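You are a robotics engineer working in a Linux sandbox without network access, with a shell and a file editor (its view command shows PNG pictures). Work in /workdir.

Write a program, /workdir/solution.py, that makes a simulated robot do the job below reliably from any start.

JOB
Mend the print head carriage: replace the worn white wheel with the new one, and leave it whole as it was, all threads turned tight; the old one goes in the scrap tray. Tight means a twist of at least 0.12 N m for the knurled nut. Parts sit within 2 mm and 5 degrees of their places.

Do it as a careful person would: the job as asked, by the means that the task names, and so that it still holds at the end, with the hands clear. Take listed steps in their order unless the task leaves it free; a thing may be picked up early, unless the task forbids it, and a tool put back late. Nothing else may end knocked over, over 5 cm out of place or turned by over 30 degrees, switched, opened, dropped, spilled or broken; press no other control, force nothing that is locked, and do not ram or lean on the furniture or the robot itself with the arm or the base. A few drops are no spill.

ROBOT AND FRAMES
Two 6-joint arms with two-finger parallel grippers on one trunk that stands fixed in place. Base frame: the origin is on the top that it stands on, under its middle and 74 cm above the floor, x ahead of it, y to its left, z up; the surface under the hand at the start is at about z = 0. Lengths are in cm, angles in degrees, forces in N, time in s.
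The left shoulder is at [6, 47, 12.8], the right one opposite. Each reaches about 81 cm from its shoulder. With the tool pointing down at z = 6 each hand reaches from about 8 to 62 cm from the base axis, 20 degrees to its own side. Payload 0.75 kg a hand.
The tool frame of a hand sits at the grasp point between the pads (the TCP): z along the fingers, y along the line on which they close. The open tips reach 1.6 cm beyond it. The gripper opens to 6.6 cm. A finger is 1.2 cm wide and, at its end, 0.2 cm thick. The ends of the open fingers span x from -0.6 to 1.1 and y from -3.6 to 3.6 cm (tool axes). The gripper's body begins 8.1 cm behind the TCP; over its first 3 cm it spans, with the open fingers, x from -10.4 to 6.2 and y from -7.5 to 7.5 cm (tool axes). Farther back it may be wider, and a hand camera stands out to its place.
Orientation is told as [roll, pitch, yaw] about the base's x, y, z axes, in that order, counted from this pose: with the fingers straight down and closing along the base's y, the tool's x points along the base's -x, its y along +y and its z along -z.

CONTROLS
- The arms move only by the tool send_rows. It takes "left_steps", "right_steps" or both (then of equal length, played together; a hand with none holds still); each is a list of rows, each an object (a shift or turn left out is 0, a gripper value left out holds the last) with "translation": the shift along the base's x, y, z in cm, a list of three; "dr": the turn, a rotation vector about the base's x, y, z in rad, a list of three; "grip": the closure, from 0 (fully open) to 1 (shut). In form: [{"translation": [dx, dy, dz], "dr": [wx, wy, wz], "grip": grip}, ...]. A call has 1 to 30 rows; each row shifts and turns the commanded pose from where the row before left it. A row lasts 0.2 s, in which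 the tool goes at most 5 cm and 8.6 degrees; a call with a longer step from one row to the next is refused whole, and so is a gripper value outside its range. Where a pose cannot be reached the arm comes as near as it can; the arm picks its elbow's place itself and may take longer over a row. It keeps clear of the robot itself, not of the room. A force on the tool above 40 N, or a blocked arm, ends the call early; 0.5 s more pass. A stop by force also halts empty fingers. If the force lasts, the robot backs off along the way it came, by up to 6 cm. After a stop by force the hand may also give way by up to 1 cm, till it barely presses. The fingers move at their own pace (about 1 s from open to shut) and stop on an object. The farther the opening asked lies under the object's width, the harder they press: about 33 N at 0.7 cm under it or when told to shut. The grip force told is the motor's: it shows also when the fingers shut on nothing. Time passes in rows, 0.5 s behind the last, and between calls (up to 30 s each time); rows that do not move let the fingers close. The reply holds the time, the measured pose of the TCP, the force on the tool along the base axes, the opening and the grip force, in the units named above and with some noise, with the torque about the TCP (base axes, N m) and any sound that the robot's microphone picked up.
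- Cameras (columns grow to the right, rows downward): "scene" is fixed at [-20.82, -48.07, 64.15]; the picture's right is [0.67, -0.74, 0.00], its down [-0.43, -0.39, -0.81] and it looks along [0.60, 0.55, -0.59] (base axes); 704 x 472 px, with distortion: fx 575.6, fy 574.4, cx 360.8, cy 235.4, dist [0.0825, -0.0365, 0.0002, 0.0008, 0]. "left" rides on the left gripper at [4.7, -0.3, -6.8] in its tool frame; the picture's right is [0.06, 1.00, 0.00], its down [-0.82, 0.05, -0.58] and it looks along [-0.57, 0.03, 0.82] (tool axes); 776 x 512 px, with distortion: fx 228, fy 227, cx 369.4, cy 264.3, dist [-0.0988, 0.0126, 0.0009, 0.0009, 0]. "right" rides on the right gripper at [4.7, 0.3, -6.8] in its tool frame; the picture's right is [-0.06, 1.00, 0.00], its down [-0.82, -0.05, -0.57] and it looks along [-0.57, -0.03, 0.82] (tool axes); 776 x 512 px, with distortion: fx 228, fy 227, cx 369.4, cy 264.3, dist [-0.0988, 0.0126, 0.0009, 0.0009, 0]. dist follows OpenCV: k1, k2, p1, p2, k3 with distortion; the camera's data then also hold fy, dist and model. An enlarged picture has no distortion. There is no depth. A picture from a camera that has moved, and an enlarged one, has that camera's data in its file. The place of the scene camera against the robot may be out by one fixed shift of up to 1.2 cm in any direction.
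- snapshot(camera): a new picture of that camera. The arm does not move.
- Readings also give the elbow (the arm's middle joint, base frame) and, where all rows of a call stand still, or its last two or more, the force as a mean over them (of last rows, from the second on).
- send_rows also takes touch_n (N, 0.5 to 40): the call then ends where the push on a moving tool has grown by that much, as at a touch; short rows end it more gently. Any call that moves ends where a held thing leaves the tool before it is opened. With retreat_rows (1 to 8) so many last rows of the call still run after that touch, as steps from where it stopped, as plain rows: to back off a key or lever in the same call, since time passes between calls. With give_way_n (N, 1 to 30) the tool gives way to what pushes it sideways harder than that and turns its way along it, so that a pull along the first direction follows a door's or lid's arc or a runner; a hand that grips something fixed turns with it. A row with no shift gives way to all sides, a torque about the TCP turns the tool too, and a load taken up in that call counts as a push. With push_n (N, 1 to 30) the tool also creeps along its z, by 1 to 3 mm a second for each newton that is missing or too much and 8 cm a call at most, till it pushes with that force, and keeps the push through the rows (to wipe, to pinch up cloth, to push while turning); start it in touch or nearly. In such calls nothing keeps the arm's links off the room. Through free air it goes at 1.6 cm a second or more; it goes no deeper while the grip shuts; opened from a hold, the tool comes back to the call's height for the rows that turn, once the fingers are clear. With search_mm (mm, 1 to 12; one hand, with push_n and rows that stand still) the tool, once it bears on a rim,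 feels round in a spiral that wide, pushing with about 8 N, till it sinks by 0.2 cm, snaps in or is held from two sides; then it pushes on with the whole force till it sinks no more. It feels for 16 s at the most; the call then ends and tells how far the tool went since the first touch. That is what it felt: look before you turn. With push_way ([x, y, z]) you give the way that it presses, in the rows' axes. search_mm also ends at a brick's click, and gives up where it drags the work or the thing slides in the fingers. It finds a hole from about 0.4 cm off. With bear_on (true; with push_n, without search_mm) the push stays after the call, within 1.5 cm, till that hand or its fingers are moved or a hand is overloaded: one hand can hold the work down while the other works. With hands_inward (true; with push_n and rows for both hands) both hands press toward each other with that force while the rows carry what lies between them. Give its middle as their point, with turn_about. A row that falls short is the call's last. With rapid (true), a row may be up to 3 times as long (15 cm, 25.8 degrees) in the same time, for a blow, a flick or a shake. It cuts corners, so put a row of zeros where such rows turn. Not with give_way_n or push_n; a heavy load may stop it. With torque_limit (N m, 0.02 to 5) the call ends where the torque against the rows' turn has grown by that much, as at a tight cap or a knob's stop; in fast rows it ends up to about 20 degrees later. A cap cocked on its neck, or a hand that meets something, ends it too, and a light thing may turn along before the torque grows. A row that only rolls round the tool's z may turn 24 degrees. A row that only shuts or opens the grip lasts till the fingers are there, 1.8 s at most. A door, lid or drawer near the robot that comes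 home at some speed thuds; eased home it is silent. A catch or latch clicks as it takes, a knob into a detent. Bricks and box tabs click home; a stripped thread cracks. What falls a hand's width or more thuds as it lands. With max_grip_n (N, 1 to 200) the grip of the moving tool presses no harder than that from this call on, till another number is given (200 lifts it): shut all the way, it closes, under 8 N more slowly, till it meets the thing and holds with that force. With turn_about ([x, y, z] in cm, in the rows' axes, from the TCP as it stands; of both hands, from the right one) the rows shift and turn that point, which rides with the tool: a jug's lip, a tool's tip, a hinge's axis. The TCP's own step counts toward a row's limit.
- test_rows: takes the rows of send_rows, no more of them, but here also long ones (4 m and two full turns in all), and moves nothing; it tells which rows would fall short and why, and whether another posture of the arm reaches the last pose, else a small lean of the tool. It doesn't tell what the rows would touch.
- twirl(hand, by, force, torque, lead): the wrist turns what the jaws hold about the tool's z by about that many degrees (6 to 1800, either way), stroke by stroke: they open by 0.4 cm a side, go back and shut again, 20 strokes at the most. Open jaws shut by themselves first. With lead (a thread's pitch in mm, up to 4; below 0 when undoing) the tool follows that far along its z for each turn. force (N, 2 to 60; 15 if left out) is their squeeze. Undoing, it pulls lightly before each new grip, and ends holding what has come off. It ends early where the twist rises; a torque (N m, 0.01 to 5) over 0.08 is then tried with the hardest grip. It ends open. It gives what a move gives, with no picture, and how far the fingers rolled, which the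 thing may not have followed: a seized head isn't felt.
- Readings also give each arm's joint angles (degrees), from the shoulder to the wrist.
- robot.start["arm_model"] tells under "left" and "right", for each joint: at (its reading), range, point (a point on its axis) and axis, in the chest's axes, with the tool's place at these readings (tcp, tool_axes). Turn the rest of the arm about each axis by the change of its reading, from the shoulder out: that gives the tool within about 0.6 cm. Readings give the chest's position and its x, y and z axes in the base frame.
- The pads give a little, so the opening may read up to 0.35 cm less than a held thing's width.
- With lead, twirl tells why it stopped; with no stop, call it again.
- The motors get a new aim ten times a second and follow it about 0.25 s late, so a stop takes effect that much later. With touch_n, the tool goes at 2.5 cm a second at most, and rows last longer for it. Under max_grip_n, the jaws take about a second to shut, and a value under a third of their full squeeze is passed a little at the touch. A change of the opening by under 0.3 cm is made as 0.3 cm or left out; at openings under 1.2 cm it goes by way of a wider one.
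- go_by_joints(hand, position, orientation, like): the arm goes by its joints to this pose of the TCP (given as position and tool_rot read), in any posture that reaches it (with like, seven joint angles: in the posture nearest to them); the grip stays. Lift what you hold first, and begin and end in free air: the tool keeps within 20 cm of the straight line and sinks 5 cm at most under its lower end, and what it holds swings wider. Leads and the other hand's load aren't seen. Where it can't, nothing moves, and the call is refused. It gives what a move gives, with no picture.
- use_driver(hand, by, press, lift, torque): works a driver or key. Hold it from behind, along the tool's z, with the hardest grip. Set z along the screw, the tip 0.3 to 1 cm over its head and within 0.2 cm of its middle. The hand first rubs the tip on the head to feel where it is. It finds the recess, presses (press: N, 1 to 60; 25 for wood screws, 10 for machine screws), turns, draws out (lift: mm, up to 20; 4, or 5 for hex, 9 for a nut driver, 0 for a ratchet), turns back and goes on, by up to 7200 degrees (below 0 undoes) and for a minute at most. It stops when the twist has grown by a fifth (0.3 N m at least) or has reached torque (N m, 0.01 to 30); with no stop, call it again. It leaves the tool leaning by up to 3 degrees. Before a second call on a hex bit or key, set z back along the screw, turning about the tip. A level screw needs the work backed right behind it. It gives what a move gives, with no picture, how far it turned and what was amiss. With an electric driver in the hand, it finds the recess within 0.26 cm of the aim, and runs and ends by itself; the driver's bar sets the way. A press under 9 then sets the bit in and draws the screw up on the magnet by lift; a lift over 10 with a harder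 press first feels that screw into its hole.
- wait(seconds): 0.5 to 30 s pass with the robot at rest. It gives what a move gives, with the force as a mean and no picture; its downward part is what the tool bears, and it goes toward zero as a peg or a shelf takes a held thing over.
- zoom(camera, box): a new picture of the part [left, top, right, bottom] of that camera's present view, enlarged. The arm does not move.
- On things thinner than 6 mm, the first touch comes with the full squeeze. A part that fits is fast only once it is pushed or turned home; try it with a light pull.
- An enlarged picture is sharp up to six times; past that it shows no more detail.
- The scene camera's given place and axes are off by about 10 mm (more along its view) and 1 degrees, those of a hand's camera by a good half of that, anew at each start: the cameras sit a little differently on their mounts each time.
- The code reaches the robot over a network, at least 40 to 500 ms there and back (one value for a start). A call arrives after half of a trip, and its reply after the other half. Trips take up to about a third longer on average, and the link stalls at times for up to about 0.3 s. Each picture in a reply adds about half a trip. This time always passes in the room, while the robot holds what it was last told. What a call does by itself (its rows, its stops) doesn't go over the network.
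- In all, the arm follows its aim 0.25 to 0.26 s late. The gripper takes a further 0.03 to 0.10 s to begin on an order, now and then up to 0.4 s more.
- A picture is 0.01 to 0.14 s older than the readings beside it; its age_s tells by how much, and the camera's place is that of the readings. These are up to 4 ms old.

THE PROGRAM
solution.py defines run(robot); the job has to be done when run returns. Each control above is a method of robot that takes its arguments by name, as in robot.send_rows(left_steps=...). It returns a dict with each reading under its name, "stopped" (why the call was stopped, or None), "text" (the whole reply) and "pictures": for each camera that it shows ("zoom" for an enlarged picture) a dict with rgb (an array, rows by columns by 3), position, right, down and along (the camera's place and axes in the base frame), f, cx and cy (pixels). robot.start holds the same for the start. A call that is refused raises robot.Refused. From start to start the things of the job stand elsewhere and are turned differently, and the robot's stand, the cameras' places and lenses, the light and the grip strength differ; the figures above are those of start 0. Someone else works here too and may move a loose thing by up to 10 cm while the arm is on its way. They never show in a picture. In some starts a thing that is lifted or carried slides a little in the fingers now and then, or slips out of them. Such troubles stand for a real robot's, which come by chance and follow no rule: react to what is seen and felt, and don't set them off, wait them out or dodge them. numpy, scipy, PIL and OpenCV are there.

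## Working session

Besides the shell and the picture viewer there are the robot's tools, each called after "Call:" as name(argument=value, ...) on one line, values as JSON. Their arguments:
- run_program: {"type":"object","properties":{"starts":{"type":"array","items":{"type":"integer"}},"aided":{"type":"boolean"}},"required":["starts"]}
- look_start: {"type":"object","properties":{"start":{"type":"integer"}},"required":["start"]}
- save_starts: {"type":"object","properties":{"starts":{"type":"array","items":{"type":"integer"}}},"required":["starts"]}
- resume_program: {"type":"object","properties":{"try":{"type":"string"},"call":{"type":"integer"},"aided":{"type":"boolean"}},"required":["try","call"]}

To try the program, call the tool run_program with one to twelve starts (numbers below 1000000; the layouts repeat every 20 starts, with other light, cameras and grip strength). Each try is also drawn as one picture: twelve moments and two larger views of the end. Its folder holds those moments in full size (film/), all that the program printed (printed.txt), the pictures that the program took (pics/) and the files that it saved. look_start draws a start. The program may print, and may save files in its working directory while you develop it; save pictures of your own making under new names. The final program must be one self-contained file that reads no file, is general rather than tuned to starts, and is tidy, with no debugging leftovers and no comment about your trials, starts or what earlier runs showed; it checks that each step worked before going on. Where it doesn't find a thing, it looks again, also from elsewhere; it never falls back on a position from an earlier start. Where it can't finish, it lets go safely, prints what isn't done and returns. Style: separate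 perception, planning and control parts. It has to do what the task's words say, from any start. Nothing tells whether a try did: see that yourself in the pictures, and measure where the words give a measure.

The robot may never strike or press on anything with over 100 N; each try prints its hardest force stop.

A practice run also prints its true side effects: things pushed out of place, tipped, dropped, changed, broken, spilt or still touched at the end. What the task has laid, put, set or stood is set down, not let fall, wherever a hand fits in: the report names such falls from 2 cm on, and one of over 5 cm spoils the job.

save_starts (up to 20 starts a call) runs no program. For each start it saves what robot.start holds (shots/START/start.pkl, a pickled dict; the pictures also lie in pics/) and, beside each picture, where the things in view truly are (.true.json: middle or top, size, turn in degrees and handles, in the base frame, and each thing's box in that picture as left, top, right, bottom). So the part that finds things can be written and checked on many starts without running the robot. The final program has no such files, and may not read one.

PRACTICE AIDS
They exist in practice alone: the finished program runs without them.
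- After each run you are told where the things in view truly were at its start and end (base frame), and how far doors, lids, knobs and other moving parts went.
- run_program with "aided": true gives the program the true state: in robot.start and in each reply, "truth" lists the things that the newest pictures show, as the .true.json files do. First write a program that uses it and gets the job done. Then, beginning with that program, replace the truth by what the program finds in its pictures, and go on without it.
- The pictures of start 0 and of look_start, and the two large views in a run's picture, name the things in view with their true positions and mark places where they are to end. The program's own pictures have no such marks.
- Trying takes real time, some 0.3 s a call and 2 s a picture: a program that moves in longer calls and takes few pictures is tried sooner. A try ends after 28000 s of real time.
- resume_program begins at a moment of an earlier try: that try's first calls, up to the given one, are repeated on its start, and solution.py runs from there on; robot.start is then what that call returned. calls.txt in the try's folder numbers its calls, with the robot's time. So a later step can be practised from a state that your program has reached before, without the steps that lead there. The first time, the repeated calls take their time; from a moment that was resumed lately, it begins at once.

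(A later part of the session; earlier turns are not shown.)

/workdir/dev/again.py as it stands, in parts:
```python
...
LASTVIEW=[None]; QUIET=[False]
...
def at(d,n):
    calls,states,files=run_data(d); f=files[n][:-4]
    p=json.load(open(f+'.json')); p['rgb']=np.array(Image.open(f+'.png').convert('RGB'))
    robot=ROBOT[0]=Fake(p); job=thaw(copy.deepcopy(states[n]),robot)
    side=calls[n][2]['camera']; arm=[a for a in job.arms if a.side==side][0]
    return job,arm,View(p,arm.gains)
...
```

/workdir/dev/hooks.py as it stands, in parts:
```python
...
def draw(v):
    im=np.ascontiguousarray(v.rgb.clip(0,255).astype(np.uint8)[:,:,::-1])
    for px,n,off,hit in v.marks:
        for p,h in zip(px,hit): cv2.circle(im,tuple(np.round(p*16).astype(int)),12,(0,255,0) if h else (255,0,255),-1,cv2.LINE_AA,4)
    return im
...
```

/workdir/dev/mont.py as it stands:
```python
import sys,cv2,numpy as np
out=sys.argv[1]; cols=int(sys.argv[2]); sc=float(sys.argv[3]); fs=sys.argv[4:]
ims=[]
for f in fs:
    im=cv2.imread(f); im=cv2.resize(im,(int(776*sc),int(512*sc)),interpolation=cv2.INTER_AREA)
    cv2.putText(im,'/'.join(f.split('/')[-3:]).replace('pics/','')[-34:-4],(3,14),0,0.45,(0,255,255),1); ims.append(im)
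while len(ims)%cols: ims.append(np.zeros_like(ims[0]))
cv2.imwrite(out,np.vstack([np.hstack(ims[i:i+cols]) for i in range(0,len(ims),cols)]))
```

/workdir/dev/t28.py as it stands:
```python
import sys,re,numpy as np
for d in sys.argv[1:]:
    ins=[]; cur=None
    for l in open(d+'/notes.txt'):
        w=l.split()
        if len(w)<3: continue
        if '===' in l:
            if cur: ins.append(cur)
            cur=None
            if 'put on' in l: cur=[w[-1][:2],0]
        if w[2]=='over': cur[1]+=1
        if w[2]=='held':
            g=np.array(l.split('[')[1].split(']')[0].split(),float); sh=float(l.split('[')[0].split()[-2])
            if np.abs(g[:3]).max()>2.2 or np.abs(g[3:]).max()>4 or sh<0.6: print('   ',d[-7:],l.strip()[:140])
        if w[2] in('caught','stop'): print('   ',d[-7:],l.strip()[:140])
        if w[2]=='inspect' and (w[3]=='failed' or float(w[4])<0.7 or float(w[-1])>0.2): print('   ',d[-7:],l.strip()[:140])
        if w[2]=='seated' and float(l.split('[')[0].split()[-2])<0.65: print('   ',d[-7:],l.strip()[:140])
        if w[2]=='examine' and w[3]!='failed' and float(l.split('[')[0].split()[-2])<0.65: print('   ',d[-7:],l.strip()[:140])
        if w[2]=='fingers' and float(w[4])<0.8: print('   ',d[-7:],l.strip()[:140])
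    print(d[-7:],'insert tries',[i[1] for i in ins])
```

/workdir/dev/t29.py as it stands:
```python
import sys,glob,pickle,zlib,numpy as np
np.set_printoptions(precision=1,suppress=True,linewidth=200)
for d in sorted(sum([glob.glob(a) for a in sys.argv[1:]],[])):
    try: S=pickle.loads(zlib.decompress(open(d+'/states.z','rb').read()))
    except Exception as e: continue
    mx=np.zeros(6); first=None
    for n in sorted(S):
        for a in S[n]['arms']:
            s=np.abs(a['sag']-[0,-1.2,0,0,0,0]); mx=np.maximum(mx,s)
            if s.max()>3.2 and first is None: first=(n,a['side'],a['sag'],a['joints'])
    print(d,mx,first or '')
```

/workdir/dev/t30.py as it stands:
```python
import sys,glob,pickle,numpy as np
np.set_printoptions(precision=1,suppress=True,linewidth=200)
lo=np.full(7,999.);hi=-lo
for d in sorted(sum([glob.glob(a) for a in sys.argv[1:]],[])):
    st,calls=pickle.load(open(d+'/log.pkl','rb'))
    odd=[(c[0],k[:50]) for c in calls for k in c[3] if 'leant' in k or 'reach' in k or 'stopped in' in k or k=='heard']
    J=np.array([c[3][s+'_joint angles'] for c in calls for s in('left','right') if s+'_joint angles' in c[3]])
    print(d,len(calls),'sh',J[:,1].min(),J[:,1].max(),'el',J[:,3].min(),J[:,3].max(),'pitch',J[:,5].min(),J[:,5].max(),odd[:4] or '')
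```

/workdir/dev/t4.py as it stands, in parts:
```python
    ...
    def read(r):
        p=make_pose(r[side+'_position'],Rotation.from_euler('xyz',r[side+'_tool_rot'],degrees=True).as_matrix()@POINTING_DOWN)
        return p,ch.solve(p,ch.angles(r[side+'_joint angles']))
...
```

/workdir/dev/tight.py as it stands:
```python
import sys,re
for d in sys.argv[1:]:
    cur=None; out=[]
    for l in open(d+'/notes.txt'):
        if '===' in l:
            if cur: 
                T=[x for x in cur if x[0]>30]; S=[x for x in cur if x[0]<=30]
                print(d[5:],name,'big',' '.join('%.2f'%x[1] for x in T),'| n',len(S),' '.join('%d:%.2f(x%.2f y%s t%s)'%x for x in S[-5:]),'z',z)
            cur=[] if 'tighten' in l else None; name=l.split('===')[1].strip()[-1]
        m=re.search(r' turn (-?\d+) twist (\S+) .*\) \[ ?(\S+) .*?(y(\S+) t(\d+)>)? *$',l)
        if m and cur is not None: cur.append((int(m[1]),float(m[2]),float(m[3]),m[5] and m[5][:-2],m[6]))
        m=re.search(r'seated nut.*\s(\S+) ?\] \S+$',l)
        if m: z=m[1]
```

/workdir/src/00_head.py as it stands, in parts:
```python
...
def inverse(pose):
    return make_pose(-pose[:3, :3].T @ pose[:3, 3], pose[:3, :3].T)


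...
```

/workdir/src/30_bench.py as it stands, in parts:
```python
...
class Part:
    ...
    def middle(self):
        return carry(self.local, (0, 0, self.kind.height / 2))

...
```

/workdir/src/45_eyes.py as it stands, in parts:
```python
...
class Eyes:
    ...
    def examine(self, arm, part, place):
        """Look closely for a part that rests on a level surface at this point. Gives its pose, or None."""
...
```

```bash
cd /workdir && python3 dev/t28.py runs/030_start* && python3 dev/t29.py 'runs/030_start*' && python3 dev/t30.py 'runs/030_start*' && python3 dev/tight.py runs/030_start* | cut -c1-210
```

```text
    tart132 355 469s inspect 1.00 0.65 inn [-0.1  1.1 -0.2 -0.3 -0.2  0.1] car [-0.2 -0.3 -0.   0.   0.1 -0.2] up 0.06
    tart132 359 471s inspect 1.00 0.68 inn [-0.2  0.3  0.  -0.2 -0.1  0.1] car [-0.2 -0.1  0.  -0.   0.1 -0.1] up 0.07
    tart132 361 472s inspect 1.00 0.67 inn [ 0.   0.3 -0.1 -0.3 -0.1  0.1] car [-0.1 -0.2  0.   0.   0.1  0.1] up 0.09
    tart132 363 473s inspect 1.00 0.62 inn [-0.1  0.3  0.1 -0.2 -0.1 -0. ] car [-0.1 -0.3  0.   0.   0.1  0.1] up 0.08
    tart132 367 475s inspect 1.00 0.69 inn [-0.1  0.2 -0.1 -0.2 -0.2  0. ] car [-0.  -0.2  0.1  0.   0.1  0.2] up 0.09
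    tart132 369 476s inspect 1.00 0.63 inn [-0.3  0.   0.4 -0.2 -0.2 -0. ] car [ 0.1 -0.5  0.1  0.   0.   0.1] up 0.11
    tart132 424 541s inspect 0.97 0.92 inn [ 0.4  0.3  0.1 -0.2  0.2 -0.1] car [-0.  -1.1  1.4 -1.3 -0.3  0.2] up 0.21
tart132 insert tries [2, 1, 1, 2, 1]
    tart133 325 474s inspect 1.00 0.55 inn [-0.8  0.1  0.2 -0.1 -0.4 -0. ] car [-0.1  0.1  0.   0.   0.1  0.5] up 0.04
tart133 insert tries [1, 1, 1, 1, 1]
    tart134 298 466s inspect 1.00 0.86 inn [-1.8 -0.3  0.3  0.5 -0.6  0. ] car [-1.3  0.3  1.3 -0.1  1.6  0.4] up 0.21
    tart134 308 477s inspect 1.00 0.66 inn [-1.  -0.5 -0.2  0.3 -0.4  0.1] car [ 0.4  0.   0.  -0.   0.1  0.2] up 0.06
    tart134 310 478s inspect 1.00 0.66 inn [-0.5 -0.2 -0.1  0.3 -0.4  0. ] car [ 0.4  0.   0.1 -0.   0.1  0.3] up 0.07
    tart134 444 633s examine nut 1 0.57 60 [ 26.98 -18.96  -0.11] up 1.00
    tart134 564 807s examine nut 2 0.53 54 [ 19.72 -18.05  -0.12] up 1.00
    tart134 698 995s examine nut 3 0.64 71 [18.02  5.03 -0.18] up 1.00
tart134 insert tries [1, 1, 1, 2, 2]
    tart135 182 275s inspect 0.99 0.64 inn [-0.1 -0.3  0.1  0.1  0.1  0. ] car [-0.1  0.3  0.1 -0.   0.   0. ] up 0.06
    tart135 184 276s inspect 0.99 0.62 inn [ 0.5 -0.  -0.   0.   0.1  0. ] car [-0.2  0.2  0.1 -0.   0.   0.1] up 0.07
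    tart135 186 277s inspect 1.00 0.64 inn [ 0.  -0.1  0.2 -0.1  0.1 -0. ] car [-0.1  0.2  0.1 -0.   0.   0.1] up 0.06
    tart135 190 280s inspect 0.99 0.69 inn [-0.  -0.1 -0.2  0.1  0.1 -0. ] car [-0.1  0.2  0.1  0.   0.   0.1] up 0.10
    tart135 339 490s inspect 1.00 0.66 inn [ 0.4  0.4  0.1 -0.   0.1 -0. ] car [-0.3  0.   0.1  0.   0.  -0.3] up 0.06
    tart135 341 491s inspect 1.00 0.67 inn [-0.1  0.1  0.  -0.   0.1  0.1] car [-0.3  0.1  0.1  0.   0.  -0.2] up 0.05
    tart135 343 492s inspect 1.00 0.69 inn [-0.  -0.1  0.1 -0.  -0.  -0.1] car [-0.3  0.1  0.1  0.   0.  -0.1] up 0.06
    tart135 349 496s inspect 1.00 0.62 inn [ 0.2  0.1  0.  -0.   0.   0. ] car [-0.4 -0.1  0.1 -0.   0.   0.2] up 0.07
tart135 insert tries [1, 1, 4, 1, 2]
    tart136 338 457s inspect 0.97 0.97 inn [-0.3 -2.2 -0.4  0.9 -0.   0. ] car [0.1 0.1 1.9 0.6 0.2 0.1] up 0.21
tart136 insert tries [1, 1, 1, 1, 1]
    tart137 19 18s fingers right 0.75
    tart137 25 22s fingers right 0.69
    tart137 30 26s fingers right 0.76
    tart137 338 447s inspect 0.98 0.55 inn [-0.9 -1.  -0.3  0.5 -0.4  0. ] car [ 0.6  0.6  0.1 -0.   0.1 -0.1] up 0.08
    tart137 345 454s inspect 0.95 0.53 inn [-0.7 -0.5 -0.6  0.4 -0.5 -0. ] car [ 0.3  0.3  0.1 -0.   0.   0.4] up 0.02
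    tart137 347 455s inspect 1.00 0.57 inn [-0.5 -0.7  0.   0.5 -0.4 -0. ] car [-0.1  0.5  0.  -0.   0.   0.6] up 0.02
    tart137 349 456s inspect 1.00 0.60 inn [-0.4 -0.4 -0.1  0.4 -0.5  0.1] car [ 0.1  0.3  0.  -0.   0.   0.2] up 0.03
    tart137 351 457s inspect 1.00 0.62 inn [-0.4 -0.3  0.3  0.3 -0.4  0.1] car [ 0.2  0.6  0.  -0.   0.   0.7] up 0.01
    tart137 353 458s inspect 1.00 0.68 inn [-0.4 -0.4 -0.1  0.3 -0.3  0.1] car [ 0.2  0.7  0.  -0.   0.1  0.8] up 0.03
    tart137 355 459s inspect 1.00 0.63 inn [-0.4 -0.5  0.   0.3 -0.3 -0. ] car [ 0.1  0.7  0.  -0.   0.1  0.3] up 0.04
    tart137 359 461s inspect 1.00 0.68 inn [-0.4 -0.4  0.3  0.3 -0.3  0.1] car [ 0.1  0.8  0.  -0.   0.   0.5] up 0.04
    tart137 415 520s inspect 0.99 0.66 inn [-0.8 -0.1 -0.  -0.  -0.2  0.1] car [ 0.5  0.4  0.1 -0.   0.  -0.3] up 0.06
    tart137 419 524s examine the brace 0.62 155 [ 36.64 -24.83  -0.18] up 1.00
    tart137 579 737s held nut 2 0.75 135 [-0.4  0.1  2.8  0.2  1.2 -0. ] [0.19 0.01 2.25] 1.45
tart137 insert tries [1, 2, 1, 1, 1]
    tart138 500 754s examine nut 1 0.64 68 [17.   14.   -0.16] up 1.00
    tart138 583 889s inspect 1.00 0.68 inn [-0.3 -0.4  0.  -0.3  0.5  0. ] car [-0.1 -0.3  0.2  0.1 -0.1 -0. ] up 0.10
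tart138 insert tries [1, 4, 2, 1, 1]
    tart139 328 514s inspect 1.00 0.64 inn [-0.4  0.4  0.7  0.1 -0.   0. ] car [-0.5  0.5  0.  -0.   0.   0.3] up 0.05
    tart139 330 515s inspect 1.00 0.69 inn [-0.1 -0.   0.1  0.1 -0.  -0. ] car [-0.5  0.5  0.1 -0.   0.   0.3] up 0.06
    tart139 332 517s inspect 1.00 0.56 inn [ 0.1 -0.2 -0.3  0.1 -0.   0. ] car [-0.4 -0.   0.1  0.  -0.   0.2] up 0.08
    tart139 336 520s inspect 1.00 0.62 inn [ 0.2 -0.4 -0.4 -0.1 -0.1  0. ] car [-0.4  0.5  0.1 -0.   0.   0.3] up 0.09
    tart139 340 523s inspect 1.00 0.69 inn [ 0.1 -0.3 -0.4  0.1 -0.1  0. ] car [-0.4  0.2  0.1 -0.  -0.   0.1] up 0.10
    tart139 346 527s inspect 0.99 0.69 inn [-0.  -0.2  0.  -0.  -0.  -0.1] car [-0.5  0.1  0.1 -0.  -0.   0.2] up 0.10
    tart139 580 865s examine nut 2 0.55 56 [ 14.85 -11.92  -0.19] up 1.00
tart139 insert tries [1, 1, 2, 1, 1]
    tart140 379 597s examine the brace 0.61 147 [ 29.48 -32.13  -0.09] up 1.00
    tart140 666 1038s examine nut 3 0.63 70 [ 29.99 -23.04  -0.12] up 1.00
tart140 insert tries [1, 1, 1, 1, 1]
    tart141 315 542s inspect 0.95 0.68 inn [-0.4  0.   0.3 -0.1 -0.1 -0. ] car [ 0.  -0.1  0.1  0.   0.   0.2] up 0.04
    tart141 357 598s examine the new wheel 0.60 205 [ 11.19 -15.35   0.32] up 1.00
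tart141 insert tries [1, 2, 1, 1, 2]
    tart142 373 508s held the new wheel 0.91 459 [ 0.1 -0.   3.5 -0.2  0.3  0. ] [ 0.32 -0.    2.14] 0.93
tart142 insert tries [1, 1, 1, 1, 2]
    tart143 387 502s inspect 0.97 0.66 inn [-0.7 -0.   0.4 -0.  -0.3  0. ] car [ 0.3 -0.4  0.2  0.  -0.  -0. ] up 0.12
    tart143 614 788s examine nut 2 0.63 76 [ 19.04 -10.97   0.19] up 1.00
tart143 insert tries [1, 1, 1, 1, 1]
runs/030_start132 [0.6 0.9 1.3 0.3 0.9 0.6] 
runs/030_start133 [0.5 1.1 1.2 0.3 0.8 0.6] 
runs/030_start134 [0.4 1.9 3.5 0.2 2.5 1.1] (336, 'right', array([-0. , -0.1, -3.5, -0. ,  1.3, -0.7]), array([ 68. ,  42.7,  43.3,  -0.5,  70.7, 160.4]))
runs/030_start135 [0.5 1.  1.1 0.3 0.6 0.6] 
runs/030_start136 [0.6 1.2 1.8 0.2 0.7 0.6] 
runs/030_start137 [0.4 1.  2.4 0.2 1.2 0.5] 
runs/030_start138 [0.6 1.  2.  0.2 1.1 1.4] 
runs/030_start139 [0.7 1.  1.7 0.2 0.8 0.5] 
runs/030_start140 [0.5 1.  1.9 0.3 0.5 0.4] 
runs/030_start141 [0.4 1.1 1.6 0.3 0.6 0.5] 
runs/030_start142 [0.8 1.2 1.  0.4 1.4 0.7] 
runs/030_start143 [0.5 1.1 2.3 0.2 0.6 0.3] 
runs/030_start132 837 sh -39.0 50.7 el 43.5 144.2 pitch 45.4 110.1 
runs/030_start133 784 sh -42.4 56.2 el 33.9 122.1 pitch 50.3 110.8 
runs/030_start134 832 sh -38.4 56.7 el 37.3 125.0 pitch 37.7 107.8 
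runs/030_start135 841 sh -39.4 51.8 el 40.2 146.1 pitch 43.6 108.2 
runs/030_start136 834 sh -38.9 37.5 el 52.2 115.4 pitch 40.6 108.4 
runs/030_start137 803 sh -40.0 56.7 el 30.9 135.0 pitch 46.4 109.2 
runs/030_start138 867 sh -38.8 44.3 el 47.4 127.6 pitch 45.9 107.7 
runs/030_start139 816 sh -38.6 32.1 el 51.8 131.1 pitch 45.7 106.7 
runs/030_start140 785 sh -39.3 41.7 el 52.6 137.3 pitch 43.1 115.0 
runs/030_start141 844 sh -39.1 32.7 el 50.9 132.9 pitch 43.6 108.9 
runs/030_start142 790 sh -40.9 56.8 el 34.4 134.8 pitch 45.3 114.4 
runs/030_start143 859 sh -38.3 46.7 el 42.8 129.8 pitch 48.6 109.5 
030_start132 1 big 0.13 0.10 0.07 0.10 0.11 0.14 | n 24 15:0.18(x0.10 yNone tNone) 14:0.24(x0.07 yNone tNone) 14:0.41(x0.06 yNone tNone) 9:0.30(x0.09 yNone tNone) 14:0.25(x0.32 yNone tNone) z 0.01
030_start132 2 big 0.10 0.13 0.11 0.11 0.11 0.13 | n 26 14:0.13(x0.15 yNone tNone) 11:0.27(x0.18 yNone tNone) 14:0.45(x0.19 yNone tNone) 14:0.28(x0.24 yNone tNone) 14:0.34(x0.39 yNone tNone) z -0.
030_start132 3 big 0.17 0.10 0.11 0.12 0.11 0.08 | n 24 15:0.10(x-0.01 yNone tNone) 15:0.19(x0.03 yNone tNone) 14:0.24(x0.03 yNone tNone) 14:0.40(x0.14 yNone tNone) 14:0.29(x0.12 yNone tNone) z -0.01
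030_start133 1 big 0.11 0.12 0.12 0.10 0.14 0.13 | n 24 15:0.18(x0.08 yNone tNone) 15:0.28(x0.12 yNone tNone) 15:0.41(x0.14 yNone tNone) 15:0.19(x0.14 yNone tNone) 14:0.39(x0.13 yNone tNone) z -0.05
030_start133 2 big 0.16 0.14 0.12 0.10 0.15 0.15 | n 26 15:0.17(x0.12 yNone tNone) 14:0.40(x0.28 yNone tNone) 14:0.24(x0.32 yNone tNone) 14:0.39(x0.36 yNone tNone) 14:0.32(x0.54 yNone tNone) z 0.
030_start133 3 big 0.11 0.10 0.04 0.12 0.13 0.11 | n 26 14:0.15(x0.19 yNone tNone) 14:0.34(x0.17 yNone tNone) 14:0.32(x0.14 yNone tNone) 15:0.25(x0.10 yNone tNone) 14:0.36(x0.02 yNone tNone) z -0.02
030_start134 1 big 0.14 0.12 0.15 0.13 0.11 0.07 | n 24 15:0.14(x0.24 yNone tNone) 14:0.28(x0.19 yNone tNone) 15:0.36(x0.17 yNone tNone) 15:0.23(x-0.02 yNone tNone) 14:0.49(x-0.15 yNone tNone) z -0.05
030_start134 2 big 0.13 0.16 0.13 0.12 0.11 0.13 | n 25 15:0.19(x0.03 yNone tNone) 14:0.22(x0.06 yNone tNone) 14:0.42(x0.03 yNone tNone) 14:0.31(x0.03 yNone tNone) 14:0.41(x-0.23 yNone tNone) z -0.01
030_start134 3 big 0.15 0.11 0.12 0.11 0.12 0.14 | n 25 15:0.12(x0.11 yNone tNone) 15:0.18(x0.13 yNone tNone) 14:0.39(x0.16 yNone tNone) 14:0.24(x0.09 yNone tNone) 14:0.43(x-0.17 yNone tNone) z -0.
030_start135 1 big 0.12 0.08 0.11 0.11 0.07 0.08 | n 24 15:0.15(x0.06 yNone tNone) 15:0.17(x0.03 yNone tNone) 14:0.26(x0.05 yNone tNone) 10:0.36(x0.09 yNone tNone) 15:0.18(x0.09 yNone tNone) z -0.01
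030_start135 2 big 0.08 0.10 0.06 0.10 0.08 0.12 | n 24 15:0.07(x-0.11 yNone tNone) 15:0.24(x-0.14 yNone tNone) 15:0.24(x0.07 yNone tNone) 14:0.42(x0.03 yNone tNone) 14:0.30(x0.01 yNone tNone) z -0.
030_start135 3 big 0.09 0.12 0.08 0.09 0.10 0.10 | n 25 15:0.12(x0.12 yNone tNone) 14:0.25(x0.15 yNone tNone) 14:0.30(x0.06 yNone tNone) 14:0.32(x0.11 yNone tNone) 14:0.41(x0.12 yNone tNone) z 0.01
030_start136 1 big 0.11 0.14 0.12 0.13 0.12 0.16 | n 26 15:0.15(x0.12 yNone tNone) 14:0.27(x0.18 yNone tNone) 15:0.37(x0.19 yNone tNone) 14:0.33(x0.20 yNone tNone) 14:0.33(x0.18 yNone tNone) z -0.03
030_start136 2 big 0.14 0.14 0.16 0.12 0.10 0.13 | n 27 11:0.13(x0.10 yNone tNone) 14:0.24(x0.14 yNone tNone) 14:0.34(x0.15 yNone tNone) 14:0.41(x0.15 yNone tNone) 14:0.24(x0.21 yNone tNone) z 0.
030_start136 3 big 0.12 0.11 0.10 0.12 0.14 0.12 | n 25 15:0.14(x0.03 yNone tNone) 14:0.31(x0.01 yNone tNone) 14:0.31(x-0.02 yNone tNone) 14:0.34(x0.11 yNone tNone) 14:0.28(x0.12 yNone tNone) z -0.01
030_start137 1 big 0.11 0.13 0.09 0.11 0.13 0.16 | n 23 15:0.15(x0.13 yNone tNone) 15:0.11(x0.13 yNone tNone) 14:0.25(x0.14 yNone tNone) 14:0.34(x0.18 yNone tNone) 10:0.39(x0.20 yNone tNone) z -0.
030_start137 2 big 0.14 0.13 0.08 0.11 0.11 0.11 | n 26 15:0.20(x0.07 yNone tNone) 14:0.35(x0.15 yNone tNone) 14:0.29(x0.14 yNone tNone) 14:0.33(x0.15 yNone tNone) 14:0.33(x0.13 yNone tNone) z 0.07
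030_start137 3 big 0.12 0.11 0.12 0.14 0.17 0.10 | n 24 15:0.17(x0.06 yNone tNone) 15:0.21(x0.10 yNone tNone) 14:0.27(x0.12 yNone tNone) 14:0.29(x0.12 yNone tNone) 14:0.38(x0.08 yNone tNone) z 0.01
030_start138 1 big 0.12 0.13 0.11 0.13 0.11 0.16 | n 24 14:0.10(x0.20 yNone tNone) 14:0.27(x0.17 yNone tNone) 14:0.29(x0.15 yNone tNone) 15:0.24(x0.07 yNone tNone) 14:0.40(x-0.05 yNone tNone) z 0.
030_start138 2 big 0.14 0.11 0.11 0.13 0.13 0.11 | n 25 14:0.22(x-0.02 yNone tNone) 14:0.31(x-0.01 yNone tNone) 12:0.31(x-0.11 yNone tNone) 15:0.26(x0.03 yNone tNone) 14:0.41(x-0.20 yNone tNone) z -0.
030_start138 3 big 0.10 0.13 0.10 0.11 0.09 0.13 | n 25 15:0.17(x0.04 yNone tNone) 14:0.24(x-0.01 yNone tNone) 14:0.41(x0.21 yNone tNone) 14:0.26(x0.17 yNone tNone) 14:0.37(x0.21 yNone tNone) z -0.01
030_start139 1 big 0.10 0.11 0.15 0.10 0.09 0.10 | n 25 15:0.11(x0.13 yNone tNone) 15:0.24(x0.14 yNone tNone) 15:0.21(x-0.01 yNone tNone) 15:0.32(x-0.06 yNone tNone) 14:0.34(x-0.27 yNone tNone) z -0.02
030_start139 2 big 0.13 0.10 0.12 0.13 0.08 0.12 | n 25 15:0.13(x0.09 yNone tNone) 15:0.23(x0.07 yNone tNone) 14:0.41(x0.17 yNone tNone) 14:0.28(x0.03 yNone tNone) 14:0.36(x-0.15 yNone tNone) z -0.01
030_start139 3 big 0.16 0.14 0.11 0.08 0.16 0.13 | n 25 14:0.21(x0.14 yNone tNone) 14:0.32(x0.12 yNone tNone) 14:0.33(x0.19 yNone tNone) 14:0.27(x0.17 yNone tNone) 14:0.36(x0.25 yNone tNone) z -0.02
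030_start140 1 big 0.10 0.08 0.11 0.10 0.10 0.10 | n 26 15:0.24(x0.11 yNone tNone) 15:0.19(x0.06 yNone tNone) 14:0.28(x0.06 yNone tNone) 14:0.39(x-0.04 yNone tNone) 14:0.21(x-0.27 yNone tNone) z -0.03
030_start140 2 big 0.10 0.07 0.10 0.10 0.14 0.08 | n 24 15:0.10(x0.17 yNone tNone) 15:0.14(x0.20 yNone tNone) 14:0.31(x0.19 yNone tNone) 14:0.33(x0.02 yNone tNone) 14:0.33(x-0.20 yNone tNone) z 0.01
030_start140 3 big 0.12 0.12 0.10 0.09 0.08 0.10 | n 25 14:0.23(x-0.07 yNone tNone) 14:0.35(x-0.06 yNone tNone) 10:0.23(x0.05 yNone tNone) 14:0.24(x0.15 yNone tNone) 14:0.38(x0.07 yNone tNone) z 0.01
030_start141 1 big 0.11 0.09 0.08 0.10 0.05 0.13 | n 25 14:0.23(x0.02 yNone tNone) 14:0.31(x0.03 yNone tNone) 10:0.26(x-0.05 yNone tNone) 15:0.27(x0.02 yNone tNone) 14:0.35(x-0.19 yNone tNone) z -0.03
030_start141 2 big 0.05 0.12 0.09 0.09 0.13 0.08 | n 24 15:0.12(x0.11 yNone tNone) 15:0.13(x0.10 yNone tNone) 15:0.26(x0.07 yNone tNone) 14:0.41(x0.08 yNone tNone) 14:0.29(x-0.01 yNone tNone) z -0.02
030_start141 3 big 0.14 0.13 0.06 0.09 0.15 0.18 | n 25 14:0.21(x0.17 yNone tNone) 14:0.31(x0.16 yNone tNone) 14:0.37(x0.15 yNone tNone) 15:0.19(x0.12 yNone tNone) 14:0.36(x0.23 yNone tNone) z -0.02
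030_start142 1 big 0.13 0.10 0.13 0.11 0.12 0.15 | n 23 15:0.16(x0.00 yNone tNone) 14:0.14(x-0.01 yNone tNone) 15:0.29(x-0.02 yNone tNone) 14:0.45(x-0.03 yNone tNone) 10:0.35(x-0.06 yNone tNone) z -0.02
030_start142 2 big 0.08 0.12 0.10 0.12 0.10 0.14 | n 24 15:0.15(x0.09 yNone tNone) 14:0.23(x0.06 yNone tNone) 14:0.32(x0.04 yNone tNone) 10:0.39(x-0.03 yNone tNone) 15:0.23(x0.20 yNone tNone) z 0.
030_start142 3 big 0.11 0.11 0.12 0.13 0.08 0.10 | n 24 15:0.14(x-0.00 yNone tNone) 14:0.26(x-0.02 yNone tNone) 14:0.35(x0.01 yNone tNone) 14:0.32(x0.19 yNone tNone) 15:0.31(x0.27 yNone tNone) z -0.01
030_start143 1 big 0.08 0.13 0.11 0.08 0.11 0.08 | n 25 15:0.14(x0.17 yNone tNone) 14:0.25(x0.18 yNone tNone) 14:0.36(x0.04 yNone tNone) 14:0.24(x-0.13 yNone tNone) 14:0.40(x0.20 yNone tNone) z -0.01
030_start143 2 big 0.15 0.10 0.14 0.17 0.17 0.14 | n 24 15:0.15(x0.09 yNone tNone) 14:0.25(x0.08 yNone tNone) 14:0.36(x0.08 yNone tNone) 15:0.23(x0.08 yNone tNone) 14:0.47(x-0.14 yNone tNone) z -0.01
030_start143 3 big 0.12 0.12 0.11 0.09 0.11 0.12 | n 24 15:0.11(x0.12 yNone tNone) 15:0.24(x0.10 yNone tNone) 15:0.34(x0.11 yNone tNone) 14:0.30(x0.25 yNone tNone) 14:0.30(x0.30 yNone tNone) z -0.01
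```

View /workdir/runs/030_start143/film.png

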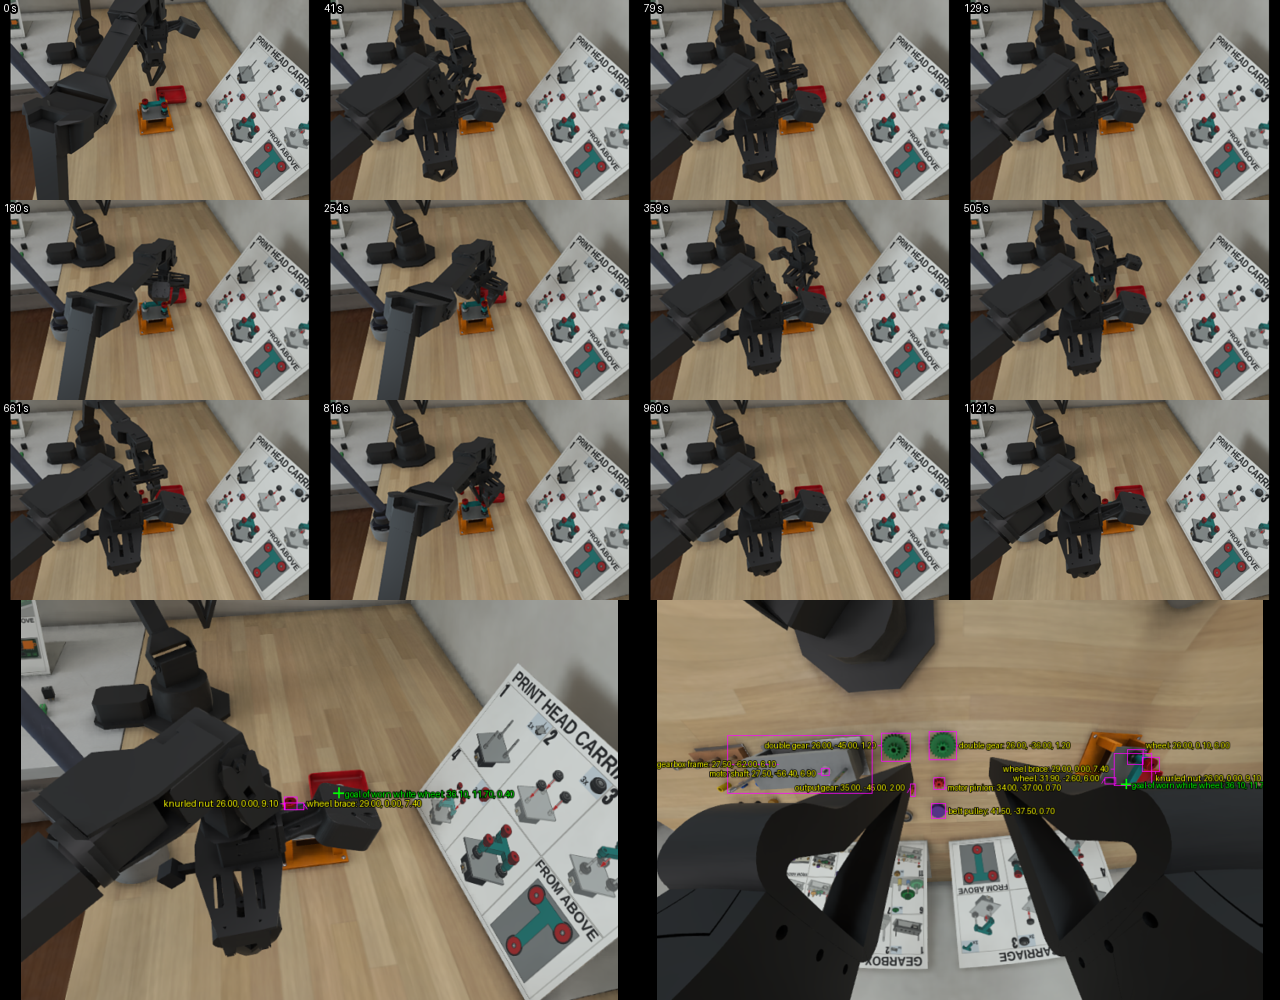

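```bash
cd /workdir && python3 dev/mont.py view/low.png 3 0.55 runs/030_start134/v0564_examine.jpg runs/030_start134/v0444_examine.jpg runs/030_start139/v0580_examine.jpg runs/030_start141/v0357_examine.jpg runs/030_start137/v0345_inspect.jpg runs/030_start137/v0025_fingers.jpg; grep -n "examine" runs/030_start134/notes.txt | cut -c1-120; sed -n '/=== take off the worn/,/=== scrap/p' runs/030_start134/notes.txt | cut -c1-150
```

```text
8:29 29s examine the new wheel 0.85 214 [ 20.27 -12.42   0.24] up 1.00
37:100 150s examine nut 1 0.93 118 [ 27.12 -18.91   0.13] up 1.00
66:178 280s examine nut 2 0.88 113 [ 19.86 -17.92   0.17] up 1.00
93:255 413s examine nut 3 0.91 115 [18.12  5.06  0.01] up 1.00
124:295 455s examine the brace 0.75 190 [16.37 -3.88 -0.01] up 1.00
163:345 516s examine the worn wheel 0.99 241 [30.46 11.43  0.3 ] up 1.00
166:349 521s examine the new wheel 0.82 264 [ 20.06 -12.4    0.13] up 1.00
167:351 526s examine the new wheel 0.73 244 [ 19.97 -12.42   0.17] up 1.00
169:356 531s examine the new wheel 0.76 240 [ 20.02 -12.42   0.15] up 1.00
197:395 572s examine the brace 0.94 234 [16.23 -3.83 -0.  ] up 1.00
198:397 581s examine the brace 0.75 191 [16.19 -3.83  0.03] up 1.00
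200:400 586s examine the brace 0.74 190 [16.19 -3.83  0.01] up 1.00
226:444 633s examine nut 1 0.57 60 [ 26.98 -18.96  -0.11] up 1.00
227:446 636s examine nut 1 0.89 114 [ 27.09 -18.99   0.22] up 1.00
229:448 638s examine nut 1 0.95 121 [ 27.09 -19.02   0.14] up 1.00
288:564 807s examine nut 2 0.53 54 [ 19.72 -18.05  -0.12] up 1.00
289:566 810s examine nut 2 0.86 110 [ 19.77 -17.99   0.26] up 1.00
291:568 813s examine nut 2 0.89 113 [ 19.76 -18.02   0.22] up 1.00
357:698 995s examine nut 3 0.64 71 [18.02  5.03 -0.18] up 1.00
358:700 999s examine nut 3 0.87 107 [18.09  5.05  0.14] up 1.00
360:702 1001s examine nut 3 0.92 116 [18.07  4.98  0.02] up 1.00
298 466s === take off the worn wheel
301 469s inspect 0.95 0.91 inn [-1.4 -1.  -0.8  0.3 -0.7  0. ] car [-0.9  0.3  0.9 -0.4  1.4  0.1] up 0.16
301 469s seated the worn wheel 1.00 58 [-0.01 -0.02 -0.1 ] 0.28
308 477s inspect 1.00 0.66 inn [-1.  -0.5 -0.2  0.3 -0.4  0.1] car [ 0.4  0.   0.  -0.   0.1  0.2] up 0.06
308 477s   up 5.48 [-1.2 -1.   0.  -0.  -0.   0. ]
310 478s inspect 1.00 0.66 inn [-0.5 -0.2 -0.1  0.3 -0.4  0. ] car [ 0.4  0.   0.1 -0.   0.1  0.3] up 0.07
310 478s   up 5.61 [-1.  -0.7  0.  -0.2  0.   0.1]
312 480s inspect 1.00 0.78 inn [-0.3 -0.1  0.4  0.2 -0.4  0. ] car [ 0.4  0.2  0.1 -0.   0.1  0. ] up 0.07
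312 480s   up 5.90 [-0.9 -0.2  0.  -0.2 -0.   0.1]
314 481s inspect 0.99 0.77 inn [-0.6 -0.5  0.3  0.2 -0.4  0. ] car [ 0.5  0.3  0.1 -0.   0.1 -0. ] up 0.07
314 481s   up 6.23 [-1.  -0.3  0.  -0.4  0.   0.1]
316 482s inspect 0.99 0.83 inn [-0.2 -0.1  0.   0.2 -0.4  0. ] car [ 0.3  0.1  0.  -0.   0.1 -0.1] up 0.10
316 482s   up 6.65 [-1.2 -0.4  0.  -0.4 -0.   0.1]
318 484s inspect 0.99 0.76 inn [-0.4 -0.1 -0.3  0.1 -0.3 -0. ] car [ 0.3 -0.1  0.   0.   0.1  0.1] up 0.11
318 484s   up 7.02 [-1.5 -0.9  0.  -0.3 -0.   0.1]
320 485s inspect 0.99 0.89 inn [-0.6 -0.4  0.1  0.1 -0.4 -0. ] car [ 0.1  0.1  0.   0.   0.1 -0. ] up 0.10
320 485s   up 7.40 [-1.3 -0.6  0.  -0.4  0.   0.1]
322 487s inspect 0.97 0.82 inn [-0.5 -0.2  0.1  0.2 -0.4 -0. ] car [ 0.4  0.   0.1 -0.   0.1 -0.2] up 0.11
322 487s   up 7.79 [-1.3 -0.4  0.  -0.3 -0.   0.1]
324 488s inspect 0.98 0.78 inn [ 0.  -0.1  0.1  0.1 -0.1 -0.1] car [ 0.4  0.1  0.1 -0.   0.1 -0. ] up 0.11
324 488s   up 8.24 [-1.4 -0.2  0.  -0.3 -0.   0.2]
326 490s inspect 0.98 0.95 inn [-0.5 -0.2 -0.1  0.2 -0.3 -0.1] car [-0.8  0.7  0.7  0.6  1.2  0.2] up 0.13
326 490s   up 8.71 [-1.5 -0.5  0.  -0.3 -0.   0.2]
328 491s inspect 0.98 1.00 inn [-0.4  0.5 -0.4 -0.2 -0.4 -0.1] car [-0.9  0.5  0.8  0.4  1.1  0. ] up 0.14
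328 491s   up 9.19 [-1.9 -1.   0.1 -0.2 -0.1  0.2]
330 493s inspect 0.99 0.79 inn [-0.5  0.5  0.2 -0.3 -0.3 -0.1] car [ 0.2  0.2  0.1 -0.   0.1 -0.1] up 0.12
330 493s   up 9.46 [-1.5 -0.3  0.  -0.2 -0.1  0.2]
332 494s inspect 0.98 0.95 inn [-0.1  0.2  0.2 -0.1 -0.1 -0.1] car [-0.8 -0.5  0.7 -1.1  1.1 -0.1] up 0.12
332 494s   up 10.06 [-1.9  0.3  0.   0.2 -0.   0.3]
332 494s === scrap the worn wheel
```

View /workdir/view/low.png

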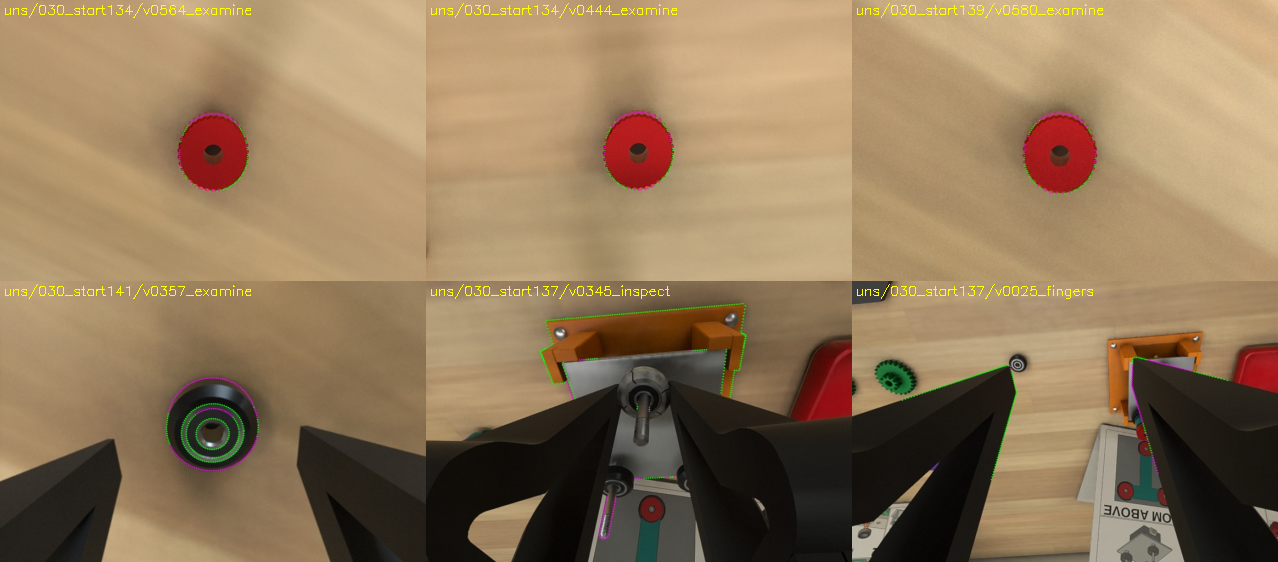

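```bash
cd /workdir && cat dev/again.py; grep -h " examine " runs/02[0-9]_start*/notes.txt runs/030_start*/notes.txt | grep -v failed | python3 -c "
import sys,re,collections,numpy as np
d=collections.defaultdict(list)
for l in sys.stdin:
    m=re.search(r'examine (.*?) (\d\.\d\d) (\d+) \[',l)
    if m: d[m[1].split()[0]+m[1][-5:]*(m[1][0]=='t')].append(float(m[2]))
for k,v in d.items(): print(k,len(v),np.percentile(v,[0,1,3,10,25,50]).round(2))
"; cat dev/t43.py | head -40
```

```text
"""Offline: job state and picture at a zoom/snapshot call of a run."""
import json,sys,os,pickle,glob,zlib
from PIL import Image
for f in sorted(glob.glob('/workdir/src/*.py')): exec(compile(open(f).read(),f,'exec'))
exec(open('/workdir/dev/hooks.py').read())
def note(*a,view=None):
    if not QUIET[0]: print(' '.join('%.2f'%x if isinstance(x,(float,np.floating)) else str(x) for x in a))
    if view is not None: LASTVIEW[0]=view
LASTVIEW=[None]; QUIET=[False]
class Fake:
    def __init__(s,pic): s.pic=pic; s.start={}; s.n=0; s.t=0
    def zoom(s,**k): return {'pictures':{'zoom':s.pic}}
    def snapshot(s,camera): return {'pictures':{camera:s.pic}}
_C={}
def run_data(d):
    if d not in _C:
        calls=pickle.load(open(d+'/log.pkl','rb'))[1]; states=pickle.loads(zlib.decompress(open(d+'/states.z','rb').read()))
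        z=[c[0] for c in calls if c[1]=='zoom']; zp=sorted(glob.glob(d+'/pics/*_zoom.png'),key=lambda f:int(os.path.basename(f).split('_')[0]))
        files=dict(zip(z,zp[len(zp)-len(z):]))
        for side in('left','right'):
            z=[c[0] for c in calls if c[1]=='snapshot' and c[2]['camera']==side]; zp=sorted(glob.glob(d+'/pics/*_%s.png'%side),key=lambda f:int(os.path.basename(f).split('_')[0]))
            files.update(zip(z,zp[len(zp)-len(z):]))
        _C[d]=({c[0]:c for c in calls},states,files)
    return _C[d]
def at(d,n):
    calls,states,files=run_data(d); f=files[n][:-4]
    p=json.load(open(f+'.json')); p['rgb']=np.array(Image.open(f+'.png').convert('RGB'))
    robot=ROBOT[0]=Fake(p); job=thaw(copy.deepcopy(states[n]),robot)
    side=calls[n][2]['camera']; arm=[a for a in job.arms if a.side==side][0]
    return job,arm,View(p,arm.gains)
def looks(d,word):
    return [int(l.split()[0]) for l in open(d+'/notes.txt') if word in l and l[0].isdigit()]
thewheel 434 [0.   0.6  0.68 0.72 0.75 0.83]
nut 1156 [0.   0.08 0.1  0.22 0.62 0.78]
thebrace 428 [0.05 0.06 0.07 0.09 0.63 0.75]
import pickle,numpy as np
def rate(r):
    A=np.array(r[3]); x=A[:,0]-0.12*(np.arange(len(A))>0)
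    if 'wheel' not in r[2]:
        x+=0.2*np.minimum(A[:,3]/30,1); x[-1]+=0.3 if A[-1,3]>1.15*A[0,3]+3 else -1
    return x
R=pickle.load(open('/tmp/st.pkl','rb'))
M=sorted((rate(r)[0]-rate(r)[1:].max(),r[:3]) for r in R); print([(round(m,2),k) for m,k in M[:6]])
print([(r[1],int(np.argmax(rate(r))),round(np.diff(np.sort(rate(r)))[-1],2)) for r in pickle.load(open('/tmp/fallen.pkl','rb'))])
```

```bash
cd /workdir && cat > dev/t44.py <<'E'
exec(open('/workdir/dev/again.py').read())
d,n=sys.argv[1],int(sys.argv[2])
job,arm,view=at(d,n)
part=[p for p in job.bench.parts if p.name==sys.argv[3]][0]
pose=job.eyes.examine(arm,part,np.r_[part.middle[:2],0])
v=LASTVIEW[0]
print('f',v.f,'depth',(inverse(arm.camera)@pose)[:3,3])
px,nm,off,hit=v.marks[-1]
print(np.c_[px,off,hit].round(1)[::3])
im=draw(v); c=px.mean(0).astype(int)
cv2.imwrite('/workdir/view/a.png',cv2.resize(im[c[1]-110:c[1]+110,c[0]-110:c[0]+110],None,fx=4,fy=4,interpolation=cv2.INTER_CUBIC))
E
python3 dev/t44.py runs/030_start134 564 "nut 2"
```

```text
examine nut 2 0.53 54 [ 19.72 -18.05  -0.12] up 1.00
f 1266.3 depth [ 0.45 -9.63 21.87]
[[450.8 277.3   1.7   0. ]
 [450.6 289.3   1.3   1. ]
 [448.3 301.1   0.7   1. ]
 [443.9 312.2   0.3   1. ]
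 [437.7 322.5  -0.1   1. ]
 [429.8 331.5  -0.5   1. ]
 [420.4 338.9  -1.    1. ]
 [409.7 344.3  -1.3   1. ]
 [398.2 347.6  -1.5   0. ]
 [386.3 348.5  -1.8   0. ]
 [374.4 347.   -2.    0. ]
 [363.1 343.1  -2.    0. ]
 [352.8 337.   -1.3   1. ]
 [343.9 329.   -0.3   1. ]
 [336.7 319.5   1.3   1. ]
 [331.3 308.9   2.2   0. ]
 [327.8 297.4   2.8   0. ]
 [326.3 285.6   3.    0. ]
 [326.8 273.5   3.4   0. ]
 [331.3 250.1   1.9   0. ]
 [336.1 239.2   0.5   1. ]
 [342.8 229.3  -0.6   1. ]
 [351.2 220.8  -1.6   0. ]
 [361.  214.   -2.4   0. ]
 [372.  209.4  -3.1   0. ]
 [383.8 207.1  -3.3   0. ]
 [395.7 207.3  -3.2   0. ]
 [407.3 210.1  -2.8   0. ]
 [418.1 215.2  -2.2   0. ]
 [427.7 222.4  -1.2   1. ]
 [435.7 231.3   0.    1. ]
 [441.8 241.6   1.1   1. ]
 [446.1 252.8   2.1   0. ]
 [448.9 264.5   2.6   0. ]]
```

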